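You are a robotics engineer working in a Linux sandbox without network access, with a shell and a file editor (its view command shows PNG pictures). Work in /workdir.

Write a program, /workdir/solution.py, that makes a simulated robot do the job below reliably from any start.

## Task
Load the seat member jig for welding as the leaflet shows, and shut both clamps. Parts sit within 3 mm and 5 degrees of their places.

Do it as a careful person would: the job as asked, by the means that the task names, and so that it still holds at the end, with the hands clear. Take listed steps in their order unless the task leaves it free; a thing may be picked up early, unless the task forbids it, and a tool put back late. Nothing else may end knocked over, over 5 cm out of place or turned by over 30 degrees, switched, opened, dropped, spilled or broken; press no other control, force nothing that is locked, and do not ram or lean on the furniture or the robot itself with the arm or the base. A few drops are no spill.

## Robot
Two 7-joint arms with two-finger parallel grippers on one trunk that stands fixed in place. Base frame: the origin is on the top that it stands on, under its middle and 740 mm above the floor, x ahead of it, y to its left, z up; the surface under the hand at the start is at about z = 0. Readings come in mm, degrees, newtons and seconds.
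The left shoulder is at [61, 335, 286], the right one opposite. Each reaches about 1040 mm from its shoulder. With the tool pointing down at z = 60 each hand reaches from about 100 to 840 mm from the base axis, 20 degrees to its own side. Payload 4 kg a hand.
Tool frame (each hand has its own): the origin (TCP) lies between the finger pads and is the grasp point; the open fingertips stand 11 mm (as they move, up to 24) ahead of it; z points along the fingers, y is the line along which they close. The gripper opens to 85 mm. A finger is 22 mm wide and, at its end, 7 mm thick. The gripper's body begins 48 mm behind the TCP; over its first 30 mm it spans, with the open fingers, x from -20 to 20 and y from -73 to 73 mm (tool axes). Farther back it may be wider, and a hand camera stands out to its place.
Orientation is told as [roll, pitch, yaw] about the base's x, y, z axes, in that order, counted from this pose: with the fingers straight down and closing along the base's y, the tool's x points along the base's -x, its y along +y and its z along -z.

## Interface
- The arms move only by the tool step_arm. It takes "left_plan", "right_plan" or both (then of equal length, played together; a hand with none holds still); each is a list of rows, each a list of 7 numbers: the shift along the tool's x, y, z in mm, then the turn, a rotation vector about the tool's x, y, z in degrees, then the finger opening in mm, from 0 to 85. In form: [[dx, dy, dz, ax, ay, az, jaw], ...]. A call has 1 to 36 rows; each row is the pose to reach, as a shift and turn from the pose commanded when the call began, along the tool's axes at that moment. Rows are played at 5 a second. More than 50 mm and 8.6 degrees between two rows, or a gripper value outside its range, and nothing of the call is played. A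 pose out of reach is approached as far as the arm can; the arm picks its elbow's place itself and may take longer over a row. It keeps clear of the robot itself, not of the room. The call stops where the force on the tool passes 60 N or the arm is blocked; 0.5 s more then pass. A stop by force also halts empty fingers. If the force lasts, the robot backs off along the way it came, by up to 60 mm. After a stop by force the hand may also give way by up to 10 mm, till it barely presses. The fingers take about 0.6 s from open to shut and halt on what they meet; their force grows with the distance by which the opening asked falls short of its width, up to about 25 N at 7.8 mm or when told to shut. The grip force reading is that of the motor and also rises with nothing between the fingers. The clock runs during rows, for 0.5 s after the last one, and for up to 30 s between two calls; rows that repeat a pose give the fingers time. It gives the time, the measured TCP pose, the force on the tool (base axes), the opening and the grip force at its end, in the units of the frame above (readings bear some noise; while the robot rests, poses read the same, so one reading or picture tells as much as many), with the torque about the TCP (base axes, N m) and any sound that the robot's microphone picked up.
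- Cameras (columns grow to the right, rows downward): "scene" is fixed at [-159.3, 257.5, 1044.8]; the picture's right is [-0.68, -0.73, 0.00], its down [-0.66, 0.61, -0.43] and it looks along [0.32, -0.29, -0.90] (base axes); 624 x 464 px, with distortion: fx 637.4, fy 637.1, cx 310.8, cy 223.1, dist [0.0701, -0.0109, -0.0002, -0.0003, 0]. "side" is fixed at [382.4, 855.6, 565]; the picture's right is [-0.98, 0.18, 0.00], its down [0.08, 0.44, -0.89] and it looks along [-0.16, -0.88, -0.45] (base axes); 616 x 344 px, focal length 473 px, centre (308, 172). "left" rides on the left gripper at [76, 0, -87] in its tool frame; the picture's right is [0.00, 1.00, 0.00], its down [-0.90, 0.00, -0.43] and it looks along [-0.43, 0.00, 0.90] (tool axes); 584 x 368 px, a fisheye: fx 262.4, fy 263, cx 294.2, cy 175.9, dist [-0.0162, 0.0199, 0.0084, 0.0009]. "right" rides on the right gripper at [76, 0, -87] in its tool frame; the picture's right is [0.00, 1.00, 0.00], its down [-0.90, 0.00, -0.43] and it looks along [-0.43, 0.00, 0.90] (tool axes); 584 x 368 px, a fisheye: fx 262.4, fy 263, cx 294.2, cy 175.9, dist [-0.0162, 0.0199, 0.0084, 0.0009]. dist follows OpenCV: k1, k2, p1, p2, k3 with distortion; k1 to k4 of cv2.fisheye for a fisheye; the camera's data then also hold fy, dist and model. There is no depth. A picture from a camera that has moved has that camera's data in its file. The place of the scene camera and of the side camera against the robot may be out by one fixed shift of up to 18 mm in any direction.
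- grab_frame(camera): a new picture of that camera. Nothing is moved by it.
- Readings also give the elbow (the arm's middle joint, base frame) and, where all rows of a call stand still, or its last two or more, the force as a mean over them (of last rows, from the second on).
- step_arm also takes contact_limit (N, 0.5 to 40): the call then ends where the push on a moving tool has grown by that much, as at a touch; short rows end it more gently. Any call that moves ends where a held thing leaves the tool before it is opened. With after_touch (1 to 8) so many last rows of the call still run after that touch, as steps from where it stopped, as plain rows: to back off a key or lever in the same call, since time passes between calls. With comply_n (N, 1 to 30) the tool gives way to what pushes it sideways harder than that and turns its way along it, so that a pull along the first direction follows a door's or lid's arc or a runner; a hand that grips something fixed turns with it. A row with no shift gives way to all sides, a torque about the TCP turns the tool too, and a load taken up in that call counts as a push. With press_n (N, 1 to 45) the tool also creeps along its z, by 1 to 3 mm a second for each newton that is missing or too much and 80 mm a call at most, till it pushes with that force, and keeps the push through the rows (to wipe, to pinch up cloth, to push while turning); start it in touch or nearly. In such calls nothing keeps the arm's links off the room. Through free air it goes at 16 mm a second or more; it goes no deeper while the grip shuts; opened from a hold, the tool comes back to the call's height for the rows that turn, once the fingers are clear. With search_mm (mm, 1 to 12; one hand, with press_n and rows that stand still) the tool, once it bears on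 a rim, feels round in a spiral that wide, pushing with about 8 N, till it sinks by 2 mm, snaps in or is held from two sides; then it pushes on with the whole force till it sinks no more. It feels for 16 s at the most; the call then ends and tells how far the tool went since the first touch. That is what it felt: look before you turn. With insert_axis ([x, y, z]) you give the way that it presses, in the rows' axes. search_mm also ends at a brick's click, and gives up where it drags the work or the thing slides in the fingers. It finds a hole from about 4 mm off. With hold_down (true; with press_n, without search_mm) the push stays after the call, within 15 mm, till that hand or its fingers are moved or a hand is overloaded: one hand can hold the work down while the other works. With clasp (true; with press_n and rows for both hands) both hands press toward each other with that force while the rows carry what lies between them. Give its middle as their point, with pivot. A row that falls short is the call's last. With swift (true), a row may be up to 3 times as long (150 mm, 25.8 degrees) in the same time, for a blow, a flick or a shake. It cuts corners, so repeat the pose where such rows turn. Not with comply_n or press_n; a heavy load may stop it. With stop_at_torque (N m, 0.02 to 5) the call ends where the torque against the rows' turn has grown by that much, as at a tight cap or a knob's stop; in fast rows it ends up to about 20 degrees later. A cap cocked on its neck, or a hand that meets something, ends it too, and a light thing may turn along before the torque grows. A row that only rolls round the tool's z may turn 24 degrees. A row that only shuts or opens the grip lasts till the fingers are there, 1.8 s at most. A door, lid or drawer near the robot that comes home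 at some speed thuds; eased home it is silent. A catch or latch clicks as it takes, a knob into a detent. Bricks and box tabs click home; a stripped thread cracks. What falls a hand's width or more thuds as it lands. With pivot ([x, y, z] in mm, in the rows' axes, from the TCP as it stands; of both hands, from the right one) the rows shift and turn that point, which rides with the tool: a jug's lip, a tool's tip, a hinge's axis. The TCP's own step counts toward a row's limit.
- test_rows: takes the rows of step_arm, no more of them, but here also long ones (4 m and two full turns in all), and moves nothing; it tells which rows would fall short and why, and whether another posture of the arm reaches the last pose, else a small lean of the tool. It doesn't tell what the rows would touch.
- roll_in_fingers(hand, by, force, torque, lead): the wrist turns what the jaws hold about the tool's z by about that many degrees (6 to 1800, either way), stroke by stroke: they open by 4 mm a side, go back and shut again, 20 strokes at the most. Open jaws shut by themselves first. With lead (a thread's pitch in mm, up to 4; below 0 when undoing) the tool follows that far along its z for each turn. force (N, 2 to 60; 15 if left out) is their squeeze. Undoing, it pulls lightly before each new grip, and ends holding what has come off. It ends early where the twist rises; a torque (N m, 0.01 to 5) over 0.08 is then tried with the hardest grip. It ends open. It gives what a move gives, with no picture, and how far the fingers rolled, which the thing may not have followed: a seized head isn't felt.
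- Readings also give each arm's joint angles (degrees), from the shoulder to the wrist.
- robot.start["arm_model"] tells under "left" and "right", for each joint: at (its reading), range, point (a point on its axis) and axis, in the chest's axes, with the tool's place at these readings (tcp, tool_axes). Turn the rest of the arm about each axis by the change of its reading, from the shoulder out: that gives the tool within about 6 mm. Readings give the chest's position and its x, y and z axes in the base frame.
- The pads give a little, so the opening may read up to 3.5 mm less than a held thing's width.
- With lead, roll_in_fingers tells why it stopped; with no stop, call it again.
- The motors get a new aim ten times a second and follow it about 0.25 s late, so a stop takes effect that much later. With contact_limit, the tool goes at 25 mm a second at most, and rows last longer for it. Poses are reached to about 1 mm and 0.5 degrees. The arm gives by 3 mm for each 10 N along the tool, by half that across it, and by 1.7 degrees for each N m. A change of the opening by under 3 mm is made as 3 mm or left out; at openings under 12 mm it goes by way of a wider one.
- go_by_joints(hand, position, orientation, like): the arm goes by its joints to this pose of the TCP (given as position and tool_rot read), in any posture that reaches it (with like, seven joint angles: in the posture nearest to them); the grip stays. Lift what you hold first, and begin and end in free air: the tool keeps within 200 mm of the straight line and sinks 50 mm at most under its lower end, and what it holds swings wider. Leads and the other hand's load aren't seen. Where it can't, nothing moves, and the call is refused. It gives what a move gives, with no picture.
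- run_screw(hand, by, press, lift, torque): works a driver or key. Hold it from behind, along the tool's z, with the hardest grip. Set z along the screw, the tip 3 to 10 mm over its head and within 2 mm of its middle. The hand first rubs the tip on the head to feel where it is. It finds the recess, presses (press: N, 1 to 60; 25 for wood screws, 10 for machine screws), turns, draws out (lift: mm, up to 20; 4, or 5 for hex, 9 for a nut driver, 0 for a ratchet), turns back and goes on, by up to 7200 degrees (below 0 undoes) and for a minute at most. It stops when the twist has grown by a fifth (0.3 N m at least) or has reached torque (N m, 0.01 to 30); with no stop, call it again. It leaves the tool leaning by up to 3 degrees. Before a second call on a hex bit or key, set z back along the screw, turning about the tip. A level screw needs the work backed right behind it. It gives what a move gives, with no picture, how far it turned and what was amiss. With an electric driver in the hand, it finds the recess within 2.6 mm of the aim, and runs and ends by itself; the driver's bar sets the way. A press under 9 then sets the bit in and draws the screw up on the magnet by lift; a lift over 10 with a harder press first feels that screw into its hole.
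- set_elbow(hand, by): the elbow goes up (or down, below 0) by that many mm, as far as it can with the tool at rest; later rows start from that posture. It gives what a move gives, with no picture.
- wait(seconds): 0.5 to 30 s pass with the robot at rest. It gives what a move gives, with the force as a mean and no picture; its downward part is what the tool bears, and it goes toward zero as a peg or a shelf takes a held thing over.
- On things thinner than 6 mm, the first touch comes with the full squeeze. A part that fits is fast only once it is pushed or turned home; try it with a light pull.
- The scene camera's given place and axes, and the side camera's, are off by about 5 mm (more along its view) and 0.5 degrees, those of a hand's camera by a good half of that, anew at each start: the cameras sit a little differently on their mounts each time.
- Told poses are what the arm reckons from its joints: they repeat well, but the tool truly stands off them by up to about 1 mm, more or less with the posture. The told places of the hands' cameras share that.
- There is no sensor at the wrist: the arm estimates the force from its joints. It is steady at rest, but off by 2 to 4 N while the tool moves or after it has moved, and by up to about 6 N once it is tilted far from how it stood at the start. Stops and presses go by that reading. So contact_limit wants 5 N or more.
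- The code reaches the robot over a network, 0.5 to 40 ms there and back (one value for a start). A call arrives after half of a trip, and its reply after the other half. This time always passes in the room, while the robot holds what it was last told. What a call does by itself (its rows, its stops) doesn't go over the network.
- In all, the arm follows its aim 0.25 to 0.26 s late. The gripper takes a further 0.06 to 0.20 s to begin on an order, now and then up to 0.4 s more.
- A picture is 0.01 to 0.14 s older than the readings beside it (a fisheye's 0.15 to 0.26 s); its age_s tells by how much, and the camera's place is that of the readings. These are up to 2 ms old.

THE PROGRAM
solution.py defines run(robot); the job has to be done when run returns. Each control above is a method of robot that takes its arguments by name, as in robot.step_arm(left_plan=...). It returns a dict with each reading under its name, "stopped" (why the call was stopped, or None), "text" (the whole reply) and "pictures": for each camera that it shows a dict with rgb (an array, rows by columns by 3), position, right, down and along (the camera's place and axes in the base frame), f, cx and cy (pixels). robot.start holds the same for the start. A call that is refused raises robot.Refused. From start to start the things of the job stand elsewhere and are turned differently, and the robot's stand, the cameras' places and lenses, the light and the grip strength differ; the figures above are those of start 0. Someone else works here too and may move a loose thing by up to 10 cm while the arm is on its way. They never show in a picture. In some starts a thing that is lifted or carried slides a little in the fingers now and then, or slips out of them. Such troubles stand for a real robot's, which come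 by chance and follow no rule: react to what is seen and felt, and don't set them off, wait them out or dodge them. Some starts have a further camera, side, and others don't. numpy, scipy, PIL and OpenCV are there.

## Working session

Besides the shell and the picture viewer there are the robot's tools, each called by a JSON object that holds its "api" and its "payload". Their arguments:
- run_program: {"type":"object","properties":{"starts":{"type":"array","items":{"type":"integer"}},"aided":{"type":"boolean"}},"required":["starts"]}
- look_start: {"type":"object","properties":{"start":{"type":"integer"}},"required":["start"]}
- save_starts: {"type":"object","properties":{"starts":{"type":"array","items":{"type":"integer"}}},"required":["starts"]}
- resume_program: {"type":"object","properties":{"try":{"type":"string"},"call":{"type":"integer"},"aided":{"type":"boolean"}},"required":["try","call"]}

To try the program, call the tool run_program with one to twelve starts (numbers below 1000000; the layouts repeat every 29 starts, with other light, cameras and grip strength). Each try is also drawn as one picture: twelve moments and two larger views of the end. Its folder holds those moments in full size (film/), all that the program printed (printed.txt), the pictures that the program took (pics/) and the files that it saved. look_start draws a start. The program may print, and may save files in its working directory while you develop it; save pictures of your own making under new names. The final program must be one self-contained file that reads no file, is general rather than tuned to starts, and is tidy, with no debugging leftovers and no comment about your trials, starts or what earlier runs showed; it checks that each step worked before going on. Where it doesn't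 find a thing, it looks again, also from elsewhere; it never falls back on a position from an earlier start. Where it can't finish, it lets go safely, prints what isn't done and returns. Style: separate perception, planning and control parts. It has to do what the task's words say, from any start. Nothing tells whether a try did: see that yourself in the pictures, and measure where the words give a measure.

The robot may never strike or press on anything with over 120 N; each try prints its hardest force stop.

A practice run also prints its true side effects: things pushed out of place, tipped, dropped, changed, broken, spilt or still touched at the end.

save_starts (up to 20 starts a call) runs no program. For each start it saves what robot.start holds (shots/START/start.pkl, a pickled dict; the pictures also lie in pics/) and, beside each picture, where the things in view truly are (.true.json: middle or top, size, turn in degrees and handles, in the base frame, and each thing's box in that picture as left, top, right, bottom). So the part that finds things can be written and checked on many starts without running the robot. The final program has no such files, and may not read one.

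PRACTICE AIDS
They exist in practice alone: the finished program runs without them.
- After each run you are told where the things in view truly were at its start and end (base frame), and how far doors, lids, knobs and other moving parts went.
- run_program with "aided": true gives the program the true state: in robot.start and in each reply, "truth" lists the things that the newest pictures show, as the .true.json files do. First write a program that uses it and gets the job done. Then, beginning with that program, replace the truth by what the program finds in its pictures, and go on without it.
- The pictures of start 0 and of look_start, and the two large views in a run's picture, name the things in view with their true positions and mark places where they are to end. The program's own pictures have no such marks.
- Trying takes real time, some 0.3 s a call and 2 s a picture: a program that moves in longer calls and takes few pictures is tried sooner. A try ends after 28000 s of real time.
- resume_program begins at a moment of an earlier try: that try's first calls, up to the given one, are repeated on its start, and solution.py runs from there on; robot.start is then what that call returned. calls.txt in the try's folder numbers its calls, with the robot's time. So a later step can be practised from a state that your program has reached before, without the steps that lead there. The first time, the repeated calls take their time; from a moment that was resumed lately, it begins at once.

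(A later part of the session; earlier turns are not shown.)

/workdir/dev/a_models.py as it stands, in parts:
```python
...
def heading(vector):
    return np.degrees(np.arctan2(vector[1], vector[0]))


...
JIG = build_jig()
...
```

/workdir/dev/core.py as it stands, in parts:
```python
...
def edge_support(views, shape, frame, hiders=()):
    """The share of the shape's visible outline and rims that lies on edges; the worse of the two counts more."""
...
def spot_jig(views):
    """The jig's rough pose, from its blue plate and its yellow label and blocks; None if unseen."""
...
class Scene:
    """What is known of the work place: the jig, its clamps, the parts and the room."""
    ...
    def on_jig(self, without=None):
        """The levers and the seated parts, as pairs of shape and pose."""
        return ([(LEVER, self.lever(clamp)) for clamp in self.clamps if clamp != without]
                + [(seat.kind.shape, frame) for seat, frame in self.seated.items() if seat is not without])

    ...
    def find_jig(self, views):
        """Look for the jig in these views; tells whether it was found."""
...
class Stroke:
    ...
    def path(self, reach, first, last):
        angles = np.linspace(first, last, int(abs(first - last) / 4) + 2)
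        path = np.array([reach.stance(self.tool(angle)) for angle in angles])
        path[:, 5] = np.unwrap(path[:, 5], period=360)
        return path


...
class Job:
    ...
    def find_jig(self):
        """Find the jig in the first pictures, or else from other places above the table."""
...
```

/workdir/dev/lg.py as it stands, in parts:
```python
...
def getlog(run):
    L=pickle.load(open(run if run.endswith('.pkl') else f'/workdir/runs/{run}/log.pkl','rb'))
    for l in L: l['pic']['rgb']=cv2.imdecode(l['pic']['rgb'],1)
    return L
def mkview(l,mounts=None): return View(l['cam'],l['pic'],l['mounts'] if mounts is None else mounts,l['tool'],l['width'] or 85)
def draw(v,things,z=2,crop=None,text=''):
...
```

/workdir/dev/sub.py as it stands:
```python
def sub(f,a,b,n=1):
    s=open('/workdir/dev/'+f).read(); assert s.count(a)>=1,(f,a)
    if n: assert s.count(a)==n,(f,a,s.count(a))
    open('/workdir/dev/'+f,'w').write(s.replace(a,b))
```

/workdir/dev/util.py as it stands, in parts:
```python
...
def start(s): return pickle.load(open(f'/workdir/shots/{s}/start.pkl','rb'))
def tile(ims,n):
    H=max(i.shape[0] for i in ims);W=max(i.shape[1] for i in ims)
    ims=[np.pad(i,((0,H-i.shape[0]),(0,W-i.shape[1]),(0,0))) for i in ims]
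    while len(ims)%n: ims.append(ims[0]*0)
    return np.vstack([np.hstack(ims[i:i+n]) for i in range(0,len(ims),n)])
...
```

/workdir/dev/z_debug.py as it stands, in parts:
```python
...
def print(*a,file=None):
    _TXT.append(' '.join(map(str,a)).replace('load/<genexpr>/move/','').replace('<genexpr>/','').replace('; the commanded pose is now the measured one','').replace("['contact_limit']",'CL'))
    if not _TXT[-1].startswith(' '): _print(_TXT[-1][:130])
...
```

{"api": "run_program", "payload": {"starts": [30,33,34,37,38,39,41,44,45,47,48,52], "aided": true}}

```text
start 30: the program ran to its end; ended at 260 s after 176 calls; force stops 0; side effects: none; picture: runs/015_start30/film.png
truly, at the start (base frame, mm): pressed channel middle [490.0, 244.0, 8.0], turned 60.0 degrees; dark angle bracket middle [270.0, 93.0, 21.0], turned 174.0 degrees; gold bridge bracket middle [697.0, 468.0, 13.0], turned 46.0 degrees; large weld nut middle [415.0, 9.0, 5.0], turned 65.0 degrees; large weld nut middle [320.0, 181.0, 5.0], turned -169.0 degrees; red hold-down clamp middle [287.0, 265.0, 74.0], turned to 95.0 degrees (shut 0.0, open 95.0); leaflet middle [348.0, 621.0, 133.0], turned 47.0 degrees; red scrap tray middle [145.0, 11.0, 14.0], turned 45.0 degrees; copper crown middle [194.0, -110.0, 11.0], turned 45.0 degrees; yellow hold-down clamp middle [583.0, 561.0, 75.0], turned to 95.0 degrees (shut 0.0, open 95.0); burnt pin middle [100.0, -196.0, 35.0], turned 45.0 degrees
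truly, at the end (base frame, mm): pressed channel middle [435.0, 414.0, 44.0], turned 45.0 degrees; dark angle bracket middle [269.0, 152.0, 21.0], turned 175.0 degrees; gold bridge bracket middle [648.0, 344.0, 13.0], turned 59.0 degrees; large weld nut middle [452.0, 418.0, 43.0], turned -145.0 degrees; large weld nut middle [394.0, 388.0, 48.0], turned -137.0 degrees; yellow hold-down clamp middle [583.0, 561.0, 75.0], turned to 95.0 degrees (shut 0.0, open 95.0); red hold-down clamp middle [287.0, 265.0, 74.0], turned to 95.0 degrees (shut 0.0, open 95.0); leaflet middle [348.0, 621.0, 133.0], turned 47.0 degrees
truly, parts that move: red hold-down clamp turns from 0 (shut) to 95 (open) degrees: 95 at the start, 95 to 95 on the way, 95 at the end; yellow hold-down clamp turns from 0 (shut) to 95 (open) degrees: 95 at the start, 95 to 95 on the way, 95 at the end
case weld nut [-48.  11.  48.] 90
case weld nut [14. -9. 43.] 0
the fingers didn't get hold of the angle bracket
the left hand was stopped on its way: the arm fell short
the left hand was stopped on its way: the arm fell short
The jig is loaded and both clamps are shut.
cpu 32

start 33: the program ran to its end; ended at 151 s after 97 calls; force stops 0; side effects: none; picture: runs/015_start33/film.png
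truly, at the start (base frame, mm): pressed channel middle [86.0, -150.0, 8.0], turned 11.0 degrees; dark angle bracket middle [102.0, 56.0, 21.0], turned -62.0 degrees; gold bridge bracket middle [262.0, -394.0, 13.0], turned 121.0 degrees; large weld nut middle [140.0, 134.0, 5.0], turned 93.0 degrees; large weld nut middle [161.0, 202.0, 5.0], turned 134.0 degrees; yellow hold-down clamp middle [285.0, -309.0, 75.0], turned to 95.0 degrees (shut 0.0, open 95.0); leaflet middle [479.0, -141.0, 133.0], turned -92.0 degrees; red hold-down clamp middle [285.0, 110.0, 74.0], turned to 95.0 degrees (shut 0.0, open 95.0)
truly, at the end (base frame, mm): pressed channel middle [86.0, -150.0, 8.0], turned 11.0 degrees; dark angle bracket middle [102.0, 56.0, 21.0], turned -62.0 degrees; gold bridge bracket middle [262.0, -394.0, 13.0], turned 121.0 degrees; large weld nut middle [140.0, 134.0, 5.0], turned 93.0 degrees; large weld nut middle [161.0, 202.0, 5.0], turned 134.0 degrees; red hold-down clamp middle [285.0, 110.0, 74.0], turned to 95.0 degrees (shut 0.0, open 95.0); leaflet middle [479.0, -141.0, 133.0], turned -92.0 degrees; yellow hold-down clamp middle [285.0, -309.0, 75.0], turned to 95.0 degrees (shut 0.0, open 95.0); white pin middle [91.0, 616.0, 35.0], turned -90.0 degrees; blue pin middle [91.0, 664.0, 35.0], turned -90.0 degrees; burnt pin middle [91.0, 568.0, 35.0], turned -90.0 degrees; thin green pin middle [91.0, 712.0, 35.0], turned -90.0 degrees; leaflet middle [464.0, 540.0, 133.0], turned -90.0 degrees; copper crown middle [85.0, 440.0, 11.0], turned -90.0 degrees
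truly, parts that move: yellow hold-down clamp turns from 0 (shut) to 95 (open) degrees: 95 at the start, 95 to 95 on the way, 95 at the end; red hold-down clamp turns from 0 (shut) to 95 (open) degrees: 95 at the start, 95 to 95 on the way, 95 at the end
the channel couldn't be loaded
The jig is loaded and both clamps are shut.
cpu 69

start 34: the program ran to its end; ended at 298 s after 214 calls; force stops 0; side effects: none; picture: runs/015_start34/film.png
truly, at the start (base frame, mm): pressed channel middle [601.0, 324.0, 8.0], turned 40.0 degrees; dark angle bracket middle [285.0, 91.0, 21.0], turned -85.0 degrees; gold bridge bracket middle [713.0, 518.0, 13.0], turned -90.0 degrees; large weld nut middle [424.0, 201.0, 5.0], turned 157.0 degrees; large weld nut middle [361.0, 191.0, 5.0], turned -75.0 degrees; yellow hold-down clamp middle [583.0, 561.0, 75.0], turned to 95.0 degrees (shut 0.0, open 95.0); leaflet middle [337.0, 615.0, 133.0], turned 44.0 degrees; red hold-down clamp middle [287.0, 265.0, 74.0], turned to 95.0 degrees (shut 0.0, open 95.0); copper crown middle [194.0, -110.0, 11.0], turned 45.0 degrees; red scrap tray middle [145.0, 11.0, 14.0], turned 45.0 degrees; burnt pin middle [100.0, -196.0, 35.0], turned 45.0 degrees
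truly, at the end (base frame, mm): pressed channel middle [435.0, 414.0, 44.0], turned 45.0 degrees; dark angle bracket middle [403.0, 296.0, 37.0], turned 47.0 degrees; gold bridge bracket middle [595.0, 404.0, 26.0], turned -138.0 degrees; large weld nut middle [502.0, 302.0, 5.0], turned -56.0 degrees; large weld nut middle [442.0, 435.0, 43.0], turned -16.0 degrees; yellow hold-down clamp middle [583.0, 561.0, 75.0], turned to 95.0 degrees (shut 0.0, open 95.0); red hold-down clamp middle [287.0, 265.0, 74.0], turned to 95.0 degrees (shut 0.0, open 95.0); leaflet middle [337.0, 615.0, 133.0], turned 44.0 degrees
truly, parts that move: yellow hold-down clamp turns from 0 (shut) to 95 (open) degrees: 95 at the start, 95 to 95 on the way, 95 at the end; red hold-down clamp turns from 0 (shut) to 95 (open) degrees: 95 at the start, 95 to 95 on the way, 95 at the end
the left hand was stopped on its way: stopped in row 10 (left hand): the held thing left the tool
case weld nut [ -32. -127.    5.] 0
case weld nut [20. 10. 43.] 180
case angle bracket [-106.  -61.   37.] 0
case bridge bracket [ 106. -120.   26.] 90
The jig is loaded and both clamps are shut.
cpu 33

start 37: the program ran to its end; ended at 121 s after 71 calls; force stops 0; side effects: none; picture: runs/015_start37/film.png
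truly, at the start (base frame, mm): pressed channel middle [116.0, -57.0, 8.0], turned -102.0 degrees; dark angle bracket middle [210.0, 332.0, 21.0], turned 25.0 degrees; gold bridge bracket middle [189.0, -281.0, 13.0], turned 43.0 degrees; large weld nut middle [336.0, 235.0, 5.0], turned 93.0 degrees; large weld nut middle [86.0, 226.0, 5.0], turned -111.0 degrees; leaflet middle [464.0, 640.0, 133.0], turned -90.0 degrees; leaflet middle [487.0, -81.0, 133.0], turned -92.0 degrees; red hold-down clamp middle [285.0, 210.0, 74.0], turned to 95.0 degrees (shut 0.0, open 95.0); red scrap tray middle [205.0, 490.0, 14.0], turned -90.0 degrees; yellow hold-down clamp middle [285.0, -209.0, 75.0], turned to 95.0 degrees (shut 0.0, open 95.0); copper crown middle [85.0, 540.0, 11.0], turned -90.0 degrees
truly, at the end (base frame, mm): pressed channel middle [121.0, 40.0, 8.0], turned -101.0 degrees; dark angle bracket middle [210.0, 332.0, 21.0], turned 25.0 degrees; gold bridge bracket middle [189.0, -281.0, 13.0], turned 43.0 degrees; large weld nut middle [336.0, 235.0, 5.0], turned 93.0 degrees; large weld nut middle [86.0, 226.0, 5.0], turned -111.0 degrees; yellow hold-down clamp middle [285.0, -209.0, 75.0], turned to 95.0 degrees (shut 0.0, open 95.0); red hold-down clamp middle [285.0, 210.0, 74.0], turned to 95.0 degrees (shut 0.0, open 95.0); leaflet middle [487.0, -81.0, 133.0], turned -92.0 degrees
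truly, parts that move: red hold-down clamp turns from 0 (shut) to 95 (open) degrees: 95 at the start, 95 to 95 on the way, 95 at the end; yellow hold-down clamp turns from 0 (shut) to 95 (open) degrees: 95 at the start, 95 to 95 on the way, 95 at the end
the fingers didn't get hold of the channel
The jig is loaded and both clamps are shut.
cpu 15

start 38: the program ran to its end; ended at 313 s after 213 calls; force stops 0; side effects: none; picture: runs/015_start38/film.png
truly, at the start (base frame, mm): pressed channel middle [604.0, 348.0, 8.0], turned -146.0 degrees; dark angle bracket middle [322.0, 150.0, 21.0], turned 104.0 degrees; gold bridge bracket middle [673.0, 568.0, 13.0], turned 167.0 degrees; large weld nut middle [467.0, 199.0, 5.0], turned 178.0 degrees; large weld nut middle [290.0, 28.0, 5.0], turned -27.0 degrees; yellow hold-down clamp middle [583.0, 561.0, 75.0], turned to 95.0 degrees (shut 0.0, open 95.0); leaflet middle [314.0, 560.0, 133.0], turned 41.0 degrees; red hold-down clamp middle [287.0, 265.0, 74.0], turned to 95.0 degrees (shut 0.0, open 95.0); red scrap tray middle [145.0, 11.0, 14.0], turned 45.0 degrees; copper crown middle [194.0, -110.0, 11.0], turned 45.0 degrees
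truly, at the end (base frame, mm): pressed channel middle [435.0, 413.0, 44.0], turned 45.0 degrees; dark angle bracket middle [505.0, 293.0, 2.0], turned 164.0 degrees; gold bridge bracket middle [650.0, 389.0, 13.0], turned -105.0 degrees; large weld nut middle [475.0, 394.0, 21.0], turned -127.0 degrees; large weld nut middle [289.0, 37.0, 10.0], turned -43.0 degrees; yellow hold-down clamp middle [583.0, 561.0, 75.0], turned to 95.0 degrees (shut 0.0, open 95.0); leaflet middle [314.0, 560.0, 133.0], turned 41.0 degrees; red hold-down clamp middle [287.0, 265.0, 74.0], turned to 95.0 degrees (shut 0.0, open 95.0)
truly, parts that move: yellow hold-down clamp turns from 0 (shut) to 95 (open) degrees: 95 at the start, 95 to 95 on the way, 95 at the end; red hold-down clamp turns from 0 (shut) to 95 (open) degrees: 95 at the start, 95 to 95 on the way, 95 at the end
lifting the weld nut was stopped
case weld nut [-371. -162.   10.] 90
case weld nut [ 14. -41.  21.] 0
case angle bracket [ -37. -134.    2.] 145
case bridge bracket [ 134. -169.   13.] 180
The jig is loaded and both clamps are shut.
cpu 38

start 39: the program ran to its end; ended at 366 s after 256 calls; force stops 0; side effects: none; picture: runs/015_start39/film.png
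truly, at the start (base frame, mm): pressed channel middle [121.0, 21.0, 8.0], turned -97.0 degrees; dark angle bracket middle [188.0, 368.0, 21.0], turned -83.0 degrees; gold bridge bracket middle [133.0, -239.0, 13.0], turned -87.0 degrees; large weld nut middle [377.0, 299.0, 5.0], turned 161.0 degrees; large weld nut middle [216.0, 301.0, 5.0], turned -130.0 degrees; leaflet middle [490.0, -48.0, 133.0], turned -89.0 degrees; red hold-down clamp middle [285.0, 210.0, 74.0], turned to 95.0 degrees (shut 0.0, open 95.0); leaflet middle [464.0, 640.0, 133.0], turned -90.0 degrees; yellow hold-down clamp middle [285.0, -209.0, 75.0], turned to 95.0 degrees (shut 0.0, open 95.0); red scrap tray middle [205.0, 490.0, 14.0], turned -90.0 degrees; copper crown middle [85.0, 540.0, 11.0], turned -90.0 degrees
truly, at the end (base frame, mm): pressed channel middle [285.0, 0.0, 44.0], turned -90.0 degrees; dark angle bracket middle [174.0, 102.0, 21.0], turned -80.0 degrees; gold bridge bracket middle [254.0, -45.0, 44.0], turned -162.0 degrees; large weld nut middle [123.0, -29.0, 10.0], turned -99.0 degrees; large weld nut middle [212.0, 279.0, 5.0], turned -120.0 degrees; yellow hold-down clamp middle [285.0, -209.0, 75.0], turned to 95.0 degrees (shut 0.0, open 95.0); leaflet middle [490.0, -48.0, 133.0], turned -89.0 degrees; red hold-down clamp middle [285.0, 210.0, 74.0], turned to 95.0 degrees (shut 0.0, open 95.0)
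truly, parts that move: red hold-down clamp turns from 0 (shut) to 95 (open) degrees: 95 at the start, 95 to 95 on the way, 95 at the end; yellow hold-down clamp turns from 0 (shut) to 95 (open) degrees: 95 at the start, 95 to 95 on the way, 95 at the end
the right hand was stopped on its way: stopped in row 5 (right hand): the held thing left the tool
case weld nut [-279.  -74.    5.] 0
case weld nut [  29. -163.   10.] 90
case angle bracket [-102. -112.   21.] 0
case bridge bracket [ 45. -32.  44.] 20
The jig is loaded and both clamps are shut.
cpu 30

start 41: the program ran to its end; ended at 372 s after 253 calls; force stops 0; side effects: none; picture: runs/015_start41/film.png
truly, at the start (base frame, mm): pressed channel middle [160.0, -17.0, 8.0], turned -87.0 degrees; dark angle bracket middle [182.0, 272.0, 21.0], turned 102.0 degrees; gold bridge bracket middle [54.0, -145.0, 13.0], turned 96.0 degrees; large weld nut middle [63.0, 98.0, 5.0], turned 137.0 degrees; large weld nut middle [227.0, 358.0, 5.0], turned -155.0 degrees; leaflet middle [468.0, -84.0, 133.0], turned -92.0 degrees; red hold-down clamp middle [285.0, 210.0, 74.0], turned to 95.0 degrees (shut 0.0, open 95.0); leaflet middle [464.0, 640.0, 133.0], turned -90.0 degrees; yellow hold-down clamp middle [285.0, -209.0, 75.0], turned to 95.0 degrees (shut 0.0, open 95.0); red scrap tray middle [205.0, 490.0, 14.0], turned -90.0 degrees
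truly, at the end (base frame, mm): pressed channel middle [285.0, 0.0, 44.0], turned -90.0 degrees; dark angle bracket middle [190.0, 254.0, 21.0], turned 116.0 degrees; gold bridge bracket middle [192.0, -87.0, 20.0], turned 92.0 degrees; large weld nut middle [239.0, 29.0, 21.0], turned -78.0 degrees; large weld nut middle [108.0, -13.0, 10.0], turned 173.0 degrees; yellow hold-down clamp middle [285.0, -209.0, 75.0], turned to 95.0 degrees (shut 0.0, open 95.0); leaflet middle [468.0, -84.0, 133.0], turned -92.0 degrees; red hold-down clamp middle [285.0, 210.0, 74.0], turned to 95.0 degrees (shut 0.0, open 95.0)
truly, parts that move: red hold-down clamp turns from 0 (shut) to 95 (open) degrees: 95 at the start, 95 to 95 on the way, 95 at the end; yellow hold-down clamp turns from 0 (shut) to 95 (open) degrees: 95 at the start, 95 to 95 on the way, 95 at the end
case weld nut [-29. -46.  21.] 0
case weld nut [-29. -46.  21.] 0
the right hand was stopped on its way: stopped in row 7 (right hand): the held thing left the tool
case angle bracket [-254.  -95.   21.] 0
case bridge bracket [ 87. -93.  20.] 161
The jig is loaded and both clamps are shut.
cpu 27

start 44: the program ran to its end; ended at 298 s after 214 calls; force stops 0; side effects: none; picture: runs/015_start44/film.png
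truly, at the start (base frame, mm): pressed channel middle [627.0, 303.0, 8.0], turned -46.0 degrees; dark angle bracket middle [467.0, 290.0, 21.0], turned -46.0 degrees; gold bridge bracket middle [697.0, 511.0, 13.0], turned -22.0 degrees; large weld nut middle [414.0, 153.0, 5.0], turned 175.0 degrees; large weld nut middle [556.0, 276.0, 5.0], turned 147.0 degrees; leaflet middle [302.0, 553.0, 133.0], turned 47.0 degrees; red hold-down clamp middle [287.0, 265.0, 74.0], turned to 95.0 degrees (shut 0.0, open 95.0); yellow hold-down clamp middle [583.0, 561.0, 75.0], turned to 95.0 degrees (shut 0.0, open 95.0); copper crown middle [194.0, -110.0, 11.0], turned 45.0 degrees; red scrap tray middle [145.0, 11.0, 14.0], turned 45.0 degrees; burnt pin middle [100.0, -196.0, 35.0], turned 45.0 degrees
truly, at the end (base frame, mm): pressed channel middle [434.0, 414.0, 44.0], turned 45.0 degrees; dark angle bracket middle [484.0, 188.0, 29.0], turned -68.0 degrees; gold bridge bracket middle [612.0, 371.0, 13.0], turned 61.0 degrees; large weld nut middle [414.0, 150.0, 5.0], turned 176.0 degrees; large weld nut middle [446.0, 341.0, 21.0], turned 98.0 degrees; yellow hold-down clamp middle [583.0, 561.0, 75.0], turned to 95.0 degrees (shut 0.0, open 95.0); red hold-down clamp middle [287.0, 265.0, 74.0], turned to 95.0 degrees (shut 0.0, open 95.0); leaflet middle [302.0, 553.0, 133.0], turned 47.0 degrees
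truly, parts that move: red hold-down clamp turns from 0 (shut) to 95 (open) degrees: 95 at the start, 95 to 95 on the way, 95 at the end; yellow hold-down clamp turns from 0 (shut) to 95 (open) degrees: 95 at the start, 95 to 95 on the way, 95 at the end
case weld nut [-43. -59.  21.] 0
lifting the weld nut was stopped
case weld nut [-201. -172.    5.] 0
case angle bracket [-124. -194.   29.] 90
case bridge bracket [  95. -156.   13.] 180
The jig is loaded and both clamps are shut.
cpu 23

start 45: the program ran to its end; ended at 184 s after 125 calls; force stops 0; side effects: none; picture: runs/015_start45/film.png
truly, at the start (base frame, mm): pressed channel middle [138.0, 41.0, 8.0], turned -80.0 degrees; dark angle bracket middle [325.0, 274.0, 21.0], turned -24.0 degrees; gold bridge bracket middle [59.0, -185.0, 13.0], turned -34.0 degrees; large weld nut middle [149.0, 298.0, 5.0], turned -65.0 degrees; large weld nut middle [196.0, 249.0, 5.0], turned 38.0 degrees; leaflet middle [490.0, 99.0, 133.0], turned -89.0 degrees; red hold-down clamp middle [285.0, 210.0, 74.0], turned to 95.0 degrees (shut 0.0, open 95.0); leaflet middle [464.0, 640.0, 133.0], turned -90.0 degrees; yellow hold-down clamp middle [285.0, -209.0, 75.0], turned to 95.0 degrees (shut 0.0, open 95.0); red scrap tray middle [205.0, 490.0, 14.0], turned -90.0 degrees
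truly, at the end (base frame, mm): pressed channel middle [285.0, 0.0, 44.0], turned -90.0 degrees; dark angle bracket middle [325.0, 274.0, 21.0], turned -24.0 degrees; gold bridge bracket middle [59.0, -185.0, 13.0], turned -34.0 degrees; large weld nut middle [149.0, 298.0, 5.0], turned -65.0 degrees; large weld nut middle [109.0, 26.0, 5.0], turned -15.0 degrees; red hold-down clamp middle [285.0, 210.0, 74.0], turned to 95.0 degrees (shut 0.0, open 95.0); yellow hold-down clamp middle [285.0, -209.0, 75.0], turned to 95.0 degrees (shut 0.0, open 95.0); leaflet middle [490.0, 99.0, 133.0], turned -89.0 degrees; copper crown middle [85.0, 540.0, 11.0], turned -90.0 degrees; red scrap tray middle [205.0, 490.0, 14.0], turned -90.0 degrees; leaflet middle [464.0, 640.0, 133.0], turned -90.0 degrees
truly, parts that move: red hold-down clamp turns from 0 (shut) to 95 (open) degrees: 95 at the start, 95 to 95 on the way, 95 at the end; yellow hold-down clamp turns from 0 (shut) to 95 (open) degrees: 95 at the start, 95 to 95 on the way, 95 at the end
the right hand was stopped on its way: the arm fell short
The jig is loaded and both clamps are shut.
cpu 19

start 47: the program ran to its end; ended at 104 s after 79 calls; force stops 0; side effects: none; picture: runs/015_start47/film.png
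truly, at the start (base frame, mm): pressed channel middle [516.0, 299.0, 8.0], turned 43.0 degrees; dark angle bracket middle [399.0, 21.0, 21.0], turned -19.0 degrees; gold bridge bracket middle [767.0, 419.0, 13.0], turned 53.0 degrees; large weld nut middle [244.0, 100.0, 5.0], turned 136.0 degrees; large weld nut middle [273.0, 155.0, 5.0], turned 144.0 degrees; leaflet middle [347.0, 611.0, 133.0], turned 49.0 degrees; red hold-down clamp middle [287.0, 265.0, 74.0], turned to 95.0 degrees (shut 0.0, open 95.0); yellow hold-down clamp middle [583.0, 561.0, 75.0], turned to 95.0 degrees (shut 0.0, open 95.0); copper crown middle [194.0, -110.0, 11.0], turned 45.0 degrees; red scrap tray middle [145.0, 11.0, 14.0], turned 45.0 degrees
truly, at the end (base frame, mm): pressed channel middle [457.0, 378.0, 45.0], turned 22.0 degrees; dark angle bracket middle [399.0, 21.0, 21.0], turned -19.0 degrees; gold bridge bracket middle [767.0, 419.0, 13.0], turned 53.0 degrees; large weld nut middle [244.0, 100.0, 5.0], turned 136.0 degrees; large weld nut middle [273.0, 155.0, 5.0], turned 144.0 degrees; yellow hold-down clamp middle [583.0, 561.0, 75.0], turned to 95.0 degrees (shut 0.0, open 95.0); leaflet middle [347.0, 611.0, 133.0], turned 49.0 degrees; red hold-down clamp middle [287.0, 265.0, 74.0], turned to 95.0 degrees (shut 0.0, open 95.0)
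truly, parts that move: red hold-down clamp turns from 0 (shut) to 95 (open) degrees: 95 at the start, 95 to 95 on the way, 95 at the end; yellow hold-down clamp turns from 0 (shut) to 95 (open) degrees: 95 at the start, 95 to 95 on the way, 95 at the end
case channel [ -8. -41.  45.] 32
The jig is loaded and both clamps are shut.
cpu 12

start 48: the program ran to its end; ended at 330 s after 217 calls; force stops 0; side effects: none; picture: runs/015_start48/film.png
truly, at the start (base frame, mm): pressed channel middle [120.0, -47.0, 8.0], turned -95.0 degrees; dark angle bracket middle [332.0, 280.0, 21.0], turned 35.0 degrees; gold bridge bracket middle [191.0, -300.0, 13.0], turned 152.0 degrees; large weld nut middle [39.0, 205.0, 5.0], turned 21.0 degrees; large weld nut middle [45.0, 162.0, 5.0], turned 51.0 degrees; leaflet middle [481.0, -66.0, 133.0], turned -85.0 degrees; yellow hold-down clamp middle [285.0, -209.0, 75.0], turned to 95.0 degrees (shut 0.0, open 95.0); red hold-down clamp middle [285.0, 210.0, 74.0], turned to 95.0 degrees (shut 0.0, open 95.0); leaflet middle [464.0, 640.0, 133.0], turned -90.0 degrees; red scrap tray middle [205.0, 490.0, 14.0], turned -90.0 degrees; finished hat section middle [850.0, 200.0, 62.0], turned -90.0 degrees
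truly, at the end (base frame, mm): pressed channel middle [285.0, 0.0, 44.0], turned -90.0 degrees; dark angle bracket middle [286.0, 129.0, 70.0], turned -116.0 degrees; gold bridge bracket middle [161.0, -223.0, 13.0], turned 154.0 degrees; large weld nut middle [278.0, -30.0, 48.0], turned -114.0 degrees; large weld nut middle [301.0, 9.0, 49.0], turned 73.0 degrees; yellow hold-down clamp middle [285.0, -209.0, 75.0], turned to 95.0 degrees (shut 0.0, open 95.0); leaflet middle [481.0, -66.0, 133.0], turned -85.0 degrees
truly, parts that move: yellow hold-down clamp turns from 0 (shut) to 95 (open) degrees: 95 at the start, 95 to 95 on the way, 95 at the end; red hold-down clamp turns from 0 (shut) to 95 (open) degrees: 95 at the start, 95 to 95 on the way, 95 at the end
case weld nut [-8. 16. 49.] 57
case weld nut [-9. 16. 49.] 55
case angle bracket [-129.    1.   70.] 35
the bridge bracket is no longer where it was
The jig is loaded and both clamps are shut.
cpu 24

start 52: the program ran to its end; ended at 282 s after 189 calls; force stops 0; side effects: none; picture: runs/015_start52/film.png
truly, at the start (base frame, mm): pressed channel middle [573.0, 288.0, 8.0], turned -103.0 degrees; dark angle bracket middle [283.0, 137.0, 21.0], turned -51.0 degrees; gold bridge bracket middle [742.0, 473.0, 13.0], turned -12.0 degrees; large weld nut middle [418.0, 210.0, 5.0], turned -98.0 degrees; large weld nut middle [365.0, 53.0, 5.0], turned -67.0 degrees; red hold-down clamp middle [287.0, 265.0, 74.0], turned to 95.0 degrees (shut 0.0, open 95.0); leaflet middle [373.0, 636.0, 133.0], turned 48.0 degrees; yellow hold-down clamp middle [583.0, 561.0, 75.0], turned to 95.0 degrees (shut 0.0, open 95.0); red scrap tray middle [145.0, 11.0, 14.0], turned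 45.0 degrees; copper crown middle [194.0, -110.0, 11.0], turned 45.0 degrees; burnt pin middle [100.0, -196.0, 35.0], turned 45.0 degrees
truly, at the end (base frame, mm): pressed channel middle [435.0, 414.0, 44.0], turned 45.0 degrees; dark angle bracket middle [438.0, 273.0, 21.0], turned 135.0 degrees; gold bridge bracket middle [606.0, 384.0, 13.0], turned 54.0 degrees; large weld nut middle [394.0, 390.0, 48.0], turned -19.0 degrees; large weld nut middle [384.0, -38.0, 5.0], turned -68.0 degrees; yellow hold-down clamp middle [583.0, 561.0, 75.0], turned to 95.0 degrees (shut 0.0, open 95.0); red hold-down clamp middle [287.0, 265.0, 74.0], turned to 95.0 degrees (shut 0.0, open 95.0); leaflet middle [373.0, 636.0, 133.0], turned 48.0 degrees
truly, parts that move: red hold-down clamp turns from 0 (shut) to 95 (open) degrees: 95 at the start, 95 to 95 on the way, 95 at the end; yellow hold-down clamp turns from 0 (shut) to 95 (open) degrees: 95 at the start, 95 to 95 on the way, 95 at the end
case weld nut [-45.  11.  48.] 90
the fingers didn't get hold of the weld nut
case angle bracket [ -96. -103.   21.] 0
case bridge bracket [ 101. -143.   13.] 180
The jig is loaded and both clamps are shut.
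cpu 40
```

```bash
cd /workdir
for s in 33 30 45; do echo == $s; grep -v "CL \[" runs/015_start$s/debug.txt | cut -c1-330 | tail -14; done
```

```text
== 33
  unreachable _do/survey/look_at/go right [ 159. -318.  308.    0.  -15.  180.]
  #14 loose: []
   LACKING channel {((50.0, -155.0, 8.0), 0)}
   LACKING weld nut {((-301.0, -77.0, 5.0), 0), ((-234.0, -99.0, 5.0), 0)}
   LACKING angle bracket {((-156.0, -137.0, 21.0), 0)}
   LACKING bridge bracket {((295.0, 19.0, 13.0), 0)}
  unreachable _do/load/search/survey/look_at/go right [ 162. -320.  308.    0.  -15.  180.]
  #20 loose: [('bridg', (0, 0, 0), [294.0, 18.0], 0.63), ('weld ', (0, 0, 0), [-299.0, -80.0], 0.53)]
   LACKING channel {((50.0, -155.0, 8.0), 0)}
   LACKING weld nut {((-301.0, -77.0, 5.0), 0), ((-234.0, -99.0, 5.0), 0)}
   LACKING angle bracket {((-156.0, -137.0, 21.0), 0)}
the channel couldn't be loaded
The jig is loaded and both clamps are shut.
cpu 69
== 30
  #25 gripped weld nut [ 0.3 -0.   0.  -0.  -0.  -0. ] true-est [-0.7 -1.1  0.5] tilt 0 support 0.62
case weld nut [14. -9. 43.] 0
  #31 confirm angle bracket [ 0.2 -0.8  0.  -0.   0.   0.6] 0.76
  #32 gripped angle bracket NONE true-est [-1.9 58.9  0.1] tilt 0 support -0.05
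the fingers didn't get hold of the angle bracket
  #33 confirm bridge bracket [-0.8  1.1 -0.  -0.  -0.   0.5] 0.79
  #34 gripped bridge bracket [-0.3 -0.3  0.2  0.  -0.   0.1] true-est [ 0.1 -0.3  0.6] tilt 0 support 0.81
  SHORT _do/drop/go/travel left [496.4 490.9 106.7] [  0.2  -0.2 179.5] [7.  0.5] [-18.9  34.3   1.7  99.   -2.2  47.1  22.4] ["left joints allow a turn about the tool's z of: [210.0, -250.0]"]
the left hand was stopped on its way: the arm fell short
  SHORT _do/recover/set_down/go/travel left [633.9 357.7 100. ] [  0.2  -0.2 150.2] [7.2 0.8] [-5.8 47.  -4.6 75.1  4.6 58.  29.6] ["left joints allow a turn about the tool's z of: [180.0, -240.0]"]
the left hand was stopped on its way: the arm fell short
  #35 held bridge bracket change [ 0.1 -0.2 -0.5 -0.1 -0.5 -0.3] support 0.83 true-est [0.8 0.2 0.3] tilt 1
The jig is loaded and both clamps are shut.
cpu 32
== 45
  #14 loose: [('chann', (0, 0, 0), [-42.0, -147.0], 0.72), ('bridg', (0, 0, 0), [185.0, -227.0], 0.75), ('angle', (0, 0, 0), [-274.0, 39.0], 0.77), ('weld ', (0, 0, 0), [-249.0, -89.0], 0.74), ('weld ', (0, 0, 0), [-299.0, -136.0], 0.7)]
  #15 confirm channel [ 0.3  0.7  0.   0.  -0.  -0.1] 0.81
  #16 gripped channel [-0.3 -0.2  0.4  0.   0.  -0.1] true-est [-0.8 -1.2 -0.5] tilt 0 support 0.77
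  #17 held channel change [ 0.1  0.3 -0.6  0.  -0.2  0.1] support 0.81 true-est [-0.4 -0.2 -1.1] tilt 0
  #18 held channel change [ 0.1 -0.1 -0.1  0.  -0.  -0.1] support 0.82 true-est [-0.3 -0.4 -1.1] tilt 0
  #19 seated channel 0.72 [ 0.1  0.   0.4  0.  -0.3 -0.1] true-est [-0.2 -0.5  0.1] tilt 0
  #20 confirm weld nut [ 1.3 -0.4 -0.  -0.  -0.  -0.1] 0.84
  #21 gripped weld nut [ 0.4  0.   0.  -0.  -0.   0. ] true-est [-2.  -0.   0.4] tilt 0 support 0.66
  unreachable _do/look_round/look_at/go right [104.  73. 110.   0. -30. 285.]
  SHORT _do/look_round/look_at/go/travel right [104.4  73.1 150. ] [  0. -30. -75.] [18.1 30.4] [ -65.3  -38.6 -140.8   96.8   -7.4   64.2   58.2] ["right hand out of reach, approached as far as the arm can: row 11 (row 11: the arm would meet the robot's body; short by 2.0 mm and 4.0 degrees)", "right joints allow a turn about t
the right hand was stopped on its way: the arm fell short
The jig is loaded and both clamps are shut.
cpu 19
```

```bash
cd /workdir && python - <<'E'
import sys;sys.path.insert(0,'dev')
from lg import *
L=getlog('015_start33');ims=[]
for n in (3,4,8,9):
    v=mkview(L[n]);ims+=[v.rgb.astype(np.uint8)[:,:,::-1],cv2.cvtColor(np.uint8(v.bare*255),cv2.COLOR_GRAY2BGR)]
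    lg=np.log(cv2.GaussianBlur(v.rgb,(0,0),.6)+20);print(n,L[n]['cam'],L[n]['mounts'],L[n]['jig'][:2,3])
cv2.imwrite('pics/a.png',tile(ims,2))
E
grep -n "" runs/015_start30/calls.txt | sed -n '140,165p' | cut -c1-200
```

```text
3 left {'scene': array([-1.34, -7.6 , 11.95,  0.69, -0.03, -0.43]), 'left': array([-1.15,  2.16,  2.09, -0.16, -0.02, -0.04]), 'right': array([ 2.02,  0.06, -1.68,  0.05,  0.15,  0.08])} [240.07 -98.43]
4 left {'scene': array([-1.34, -7.6 , 11.95,  0.69, -0.03, -0.43]), 'left': array([-1.15,  2.16,  2.09, -0.16, -0.02, -0.04]), 'right': array([ 2.02,  0.06, -1.68,  0.05,  0.15,  0.08])} [240.07 -98.43]
8 right {'scene': array([-0.34, -8.54, 12.05,  0.67, -0.15, -0.82]), 'left': array([ 0.93, -0.84, -3.36, -0.53,  0.15, -0.62]), 'right': array([ 2.14,  0.18, -1.45,  0.04,  0.23, -0.05])} [239.53 -98.74]
9 right {'scene': array([-0.34, -8.54, 12.05,  0.67, -0.15, -0.82]), 'left': array([ 0.93, -0.84, -3.36, -0.53,  0.15, -0.62]), 'right': array([ 2.14,  0.18, -1.45,  0.04,  0.23, -0.05])} [239.53 -98.74]
140:140 207.3 s test_rows
141:141 210.3 s step_arm
142:142 211.3 s wait
143:143 211.3 s grab_frame
144:144 212.1 s step_arm
145:145 215.5 s step_arm
146:146 216.8 s step_arm
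147:147 217.8 s wait
148:148 217.8 s grab_frame
149:149 221.3 s step_arm
150:150 223.7 s step_arm
151:151 224.4 s test_rows
152:152 228.6 s step_arm
153:153 229.6 s wait
154:154 229.6 s grab_frame
155:155 230.4 s step_arm
156:156 233.8 s step_arm
157:157 235.4 s step_arm
158:158 236.4 s wait
159:159 236.4 s grab_frame
160:160 238.1 s step_arm
161:161 240.2 s step_arm
162:162 240.4 s test_rows
163:163 243.2 s step_arm
164:164 246.1 s step_arm
165:165 246.2 s test_rows
```

View /workdir/pics/a.png

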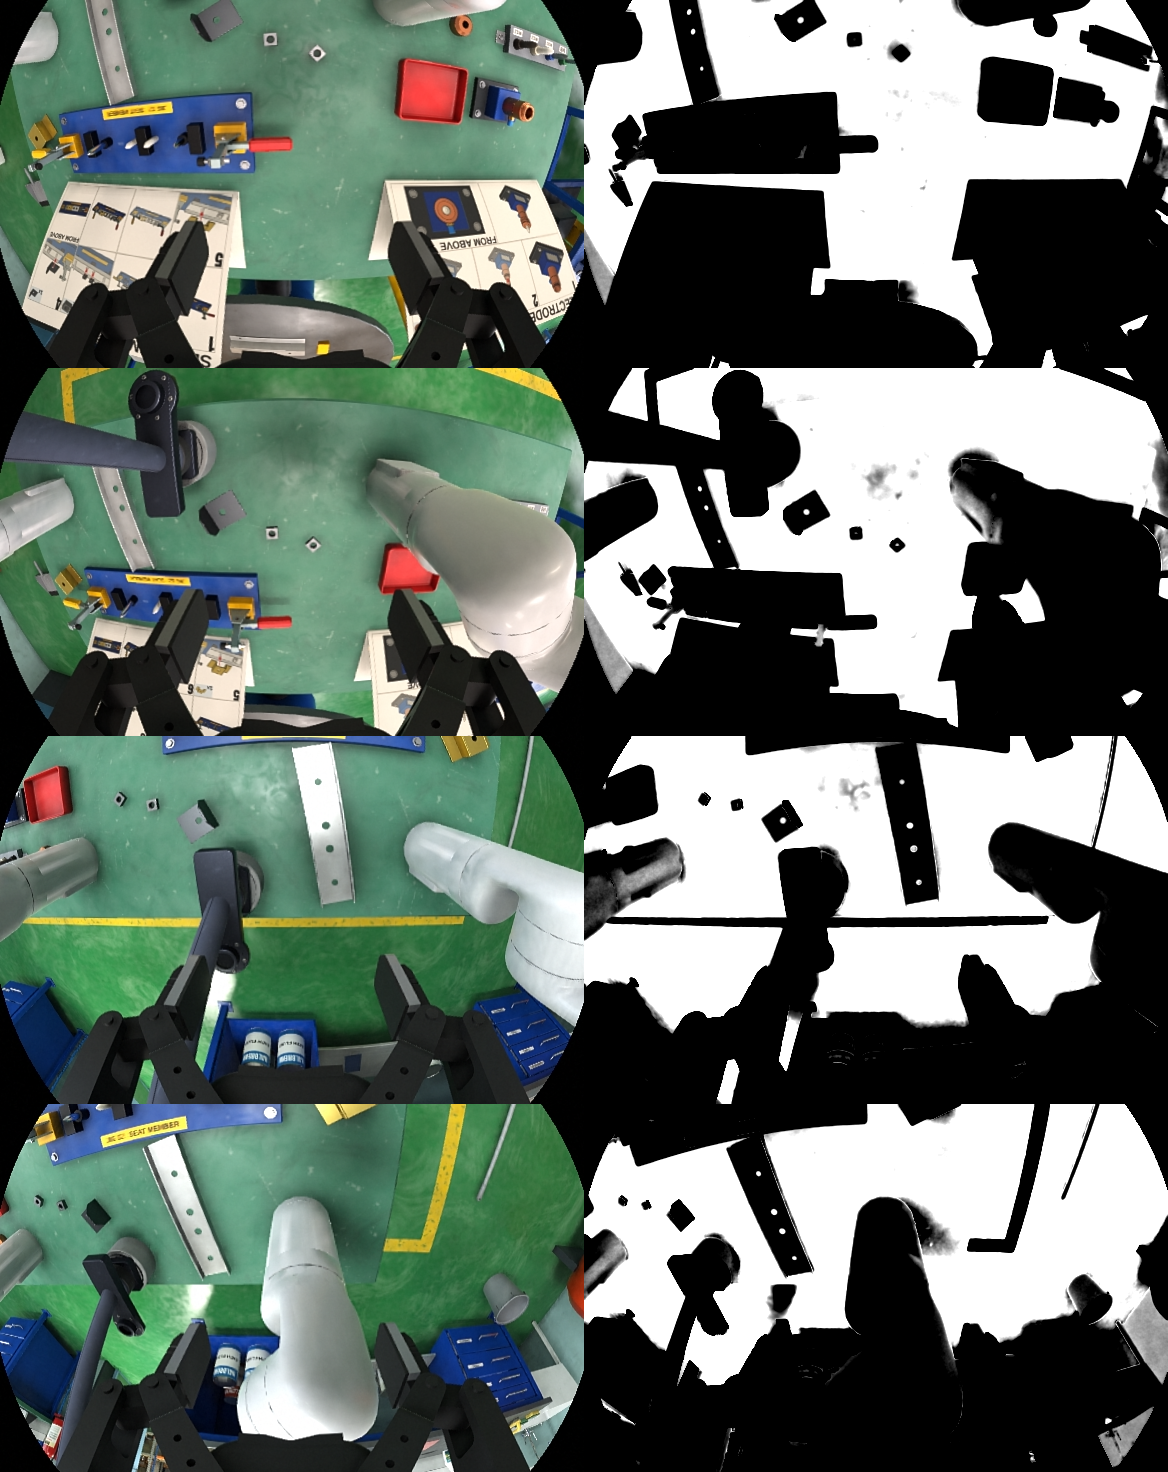

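```bash
cd /workdir && python - <<'E'
import sys;sys.path.insert(0,'dev')
from lg import *
L=getlog('015_start33');m={};V=[mkview(L[n],m) for n in range(3)]
J=spot_jig(V);print(J[:2,3],heading(J[:3,0]));ims=[draw(v,[(JIG,J)],1) for v in V]
sc=Scene();print(sc.find_jig(V),sc.jig[:2,3],heading(sc.jig[:3,0]),edge_support(V,JIG,sc.jig,sc.on_jig()),[edge_support([v],JIG,sc.jig,sc.on_jig()) for v in V],m)
ims+=[draw(v,[(JIG,sc.jig)],1) for v in V]
cv2.imwrite('pics/a.png',tile(ims,3))
for n in (5,8,15,20): print(n,L[n]['jig'][:2,3],heading(L[n]['jig'][:3,0]),L[n]['mounts'])
print([(t['name'],t['centre']) for l in L[:3] for t in l['truth'] or []][:3]);print({(t['name'],tuple(t['centre'])) for l in L for t in l['truth'] or []})
E
```

```text
[260. -95.] -90.00000000000001
True [240.07 -98.43] -90.17714489889012 0.6590540947229682 [0.7370085202605149, 0.40929455005718013, 0.35635500154257954] {'scene': array([-1.34, -7.6 , 11.95,  0.69, -0.03, -0.43]), 'left': array([-1.15,  2.16,  2.09, -0.16, -0.02, -0.04]), 'right': array([ 2.02,  0.06, -1.68,  0.05,  0.15,  0.08])}
5 [ 239.42 -100.24] -90.01321891275505 {'scene': array([-0.91, -8.5 , 12.09,  0.7 , -0.15, -0.56]), 'left': array([-0.06,  3.35, -1.32, -0.16,  0.06, -0.09]), 'right': array([ 0.84, -0.08, -1.82,  0.06,  0.14, -0.01])}
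8 [239.53 -98.74] -89.74461487671702 {'scene': array([-0.34, -8.54, 12.05,  0.67, -0.15, -0.82]), 'left': array([ 0.93, -0.84, -3.36, -0.53,  0.15, -0.62]), 'right': array([ 2.14,  0.18, -1.45,  0.04,  0.23, -0.05])}
15 [240.58 -98.73] -89.54939871852581 {'scene': array([-0.3 , -8.24, 11.93,  0.63, -0.2 , -1.  ]), 'left': array([ 1.82, -0.7 , -3.92, -0.58,  0.15, -0.7 ]), 'right': array([1.52, 3.17, 1.17, 0.61, 0.1 , 0.22])}
20 [240.58 -98.73] -89.54939871852581 {'scene': array([-0.3 , -8.24, 11.93,  0.63, -0.2 , -1.  ]), 'left': array([ 1.82, -0.7 , -3.92, -0.58,  0.15, -0.7 ]), 'right': array([1.52, 3.17, 1.17, 0.61, 0.1 , 0.22])}
[]
{('red hold-down clamp', (285.0, 110.0, 74.0)), ('copper crown', (85.0, 440.0, 11.0)), ('burnt pin', (91.0, 568.0, 35.0)), ('yellow hold-down clamp', (285.0, -309.0, 75.0)), ('dark angle bracket', (102.0, 56.0, 21.0)), ('thin green pin', (91.0, 712.0, 35.0)), ('red scrap tray', (205.0, 390.0, 14.0)), ('leaflet', (464.0, 540.0, 133.0)), ('large weld nut', (161.0, 202.0, 5.0)), ('gold bridge bracket', (262.0, -394.0, 13.0)), ('blue pin', (91.0, 664.0, 35.0)), ('large weld nut', (140.0, 134.0, 5.0)), ('white pin', (91.0, 616.0, 35.0)), ('pressed channel', (86.0, -150.0, 8.0)), ('leaflet', (479.0, -141.0, 133.0))}
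```

View /workdir/pics/a.png

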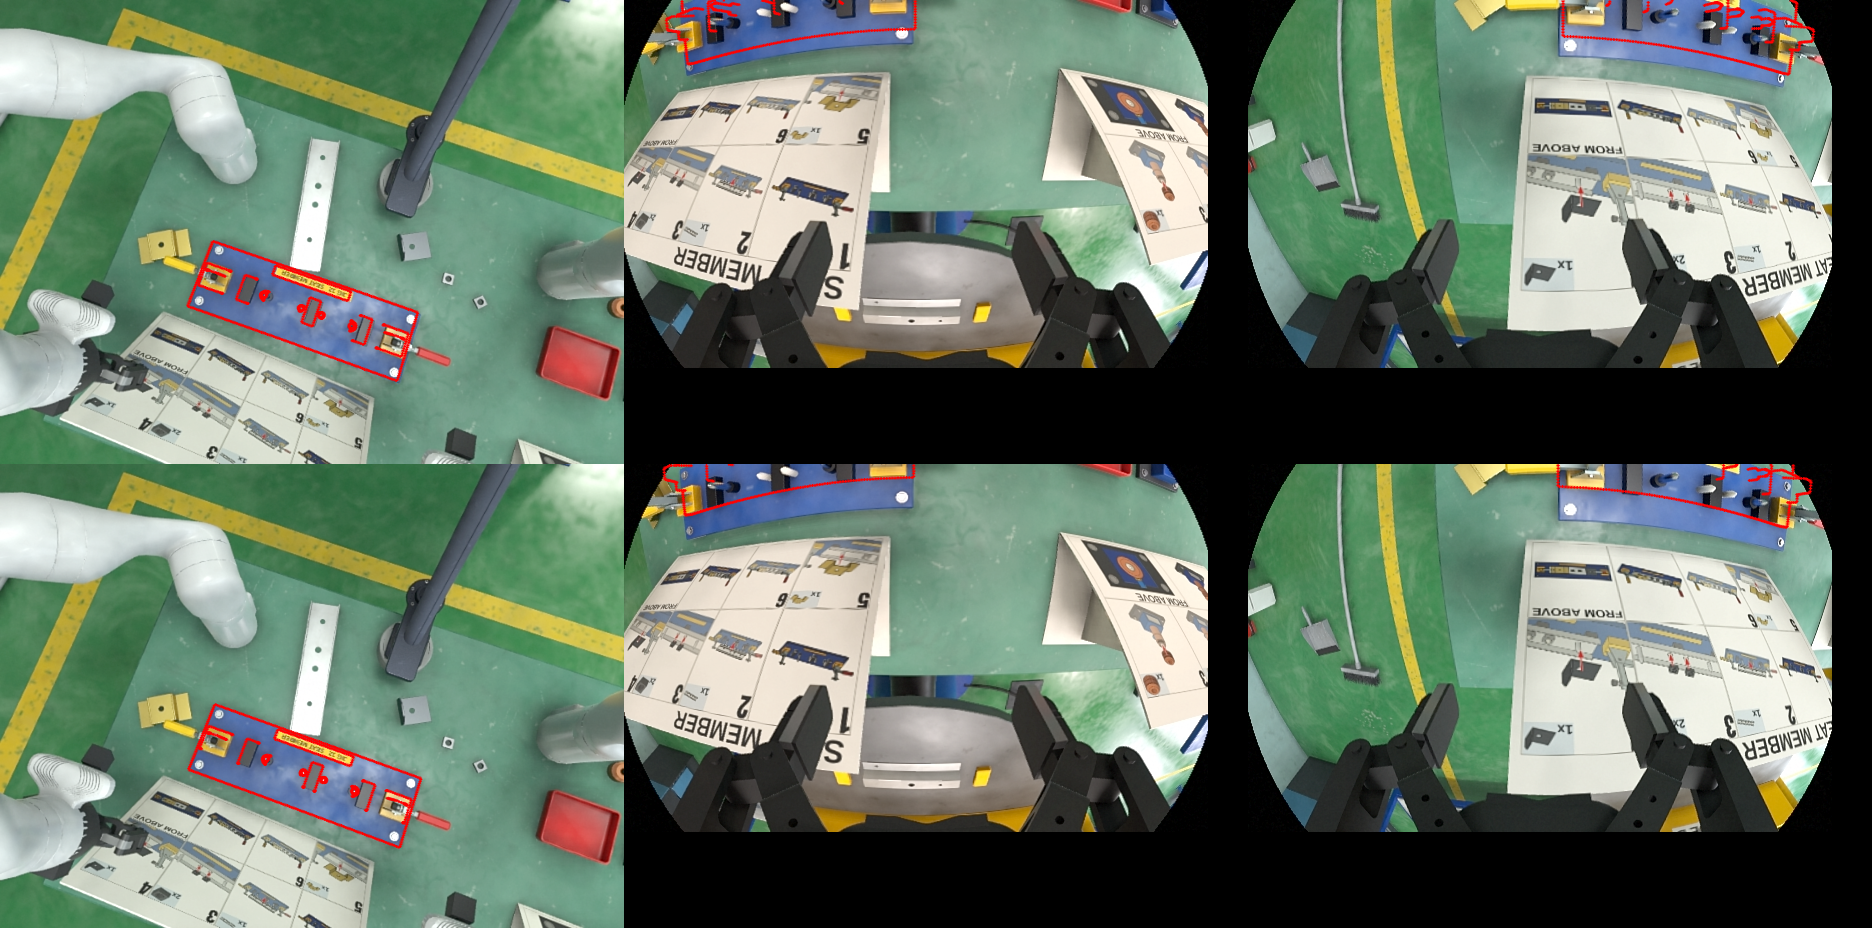

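```bash
cd /workdir && sed -n '163,172p' runs/015_start30/calls.txt; grep -B3 -A3 SHORT runs/015_start30/debug.txt | cut -c1-200; cat > solution.py <<'E'
def run(robot):
    print(robot.start["text"])
    print(robot.wait(seconds=1)["text"])
E
```

```text
163 243.2 s step_arm
164 246.1 s step_arm
165 246.2 s test_rows
166 249.0 s step_arm
167 249.1 s test_rows
168 250.6 s step_arm
169 250.7 s test_rows
170 251.4 s step_arm
171 252.4 s wait
172 252.4 s grab_frame
  #33 confirm bridge bracket [-0.8  1.1 -0.  -0.  -0.   0.5] 0.79
  t=234 _do/drop/take/line_to/_pl left CL [697.  468.5  27.1] [  0.2  -0.2 136.3] F [ 1.4  0.1 -0.1] w 70.1 
  #34 gripped bridge bracket [-0.3 -0.3  0.2  0.  -0.   0.1] true-est [ 0.1 -0.3  0.6] tilt 0 support 0.81
  SHORT _do/drop/go/travel left [496.4 490.9 106.7] [  0.2  -0.2 179.5] [7.  0.5] [-18.9  34.3   1.7  99.   -2.2  47.1  22.4] ["left joints allow a turn about the tool's z of: [210.0, -250.0]"]
the left hand was stopped on its way: the arm fell short
  SHORT _do/recover/set_down/go/travel left [633.9 357.7 100. ] [  0.2  -0.2 150.2] [7.2 0.8] [-5.8 47.  -4.6 75.1  4.6 58.  29.6] ["left joints allow a turn about the tool's z of: [180.0, -240.0]"]
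the left hand was stopped on its way: the arm fell short
  #35 held bridge bracket change [ 0.1 -0.2 -0.5 -0.1 -0.5 -0.3] support 0.83 true-est [0.8 0.2 0.3] tilt 1
  t=255 let_go/recover/set_down/deliver/lower/line_to/_pl left CL [647.6 343.7  30.9] [  0.   -0.1 149.6] F [ 1.3 -0.7 -3.4] w 48.0 
```

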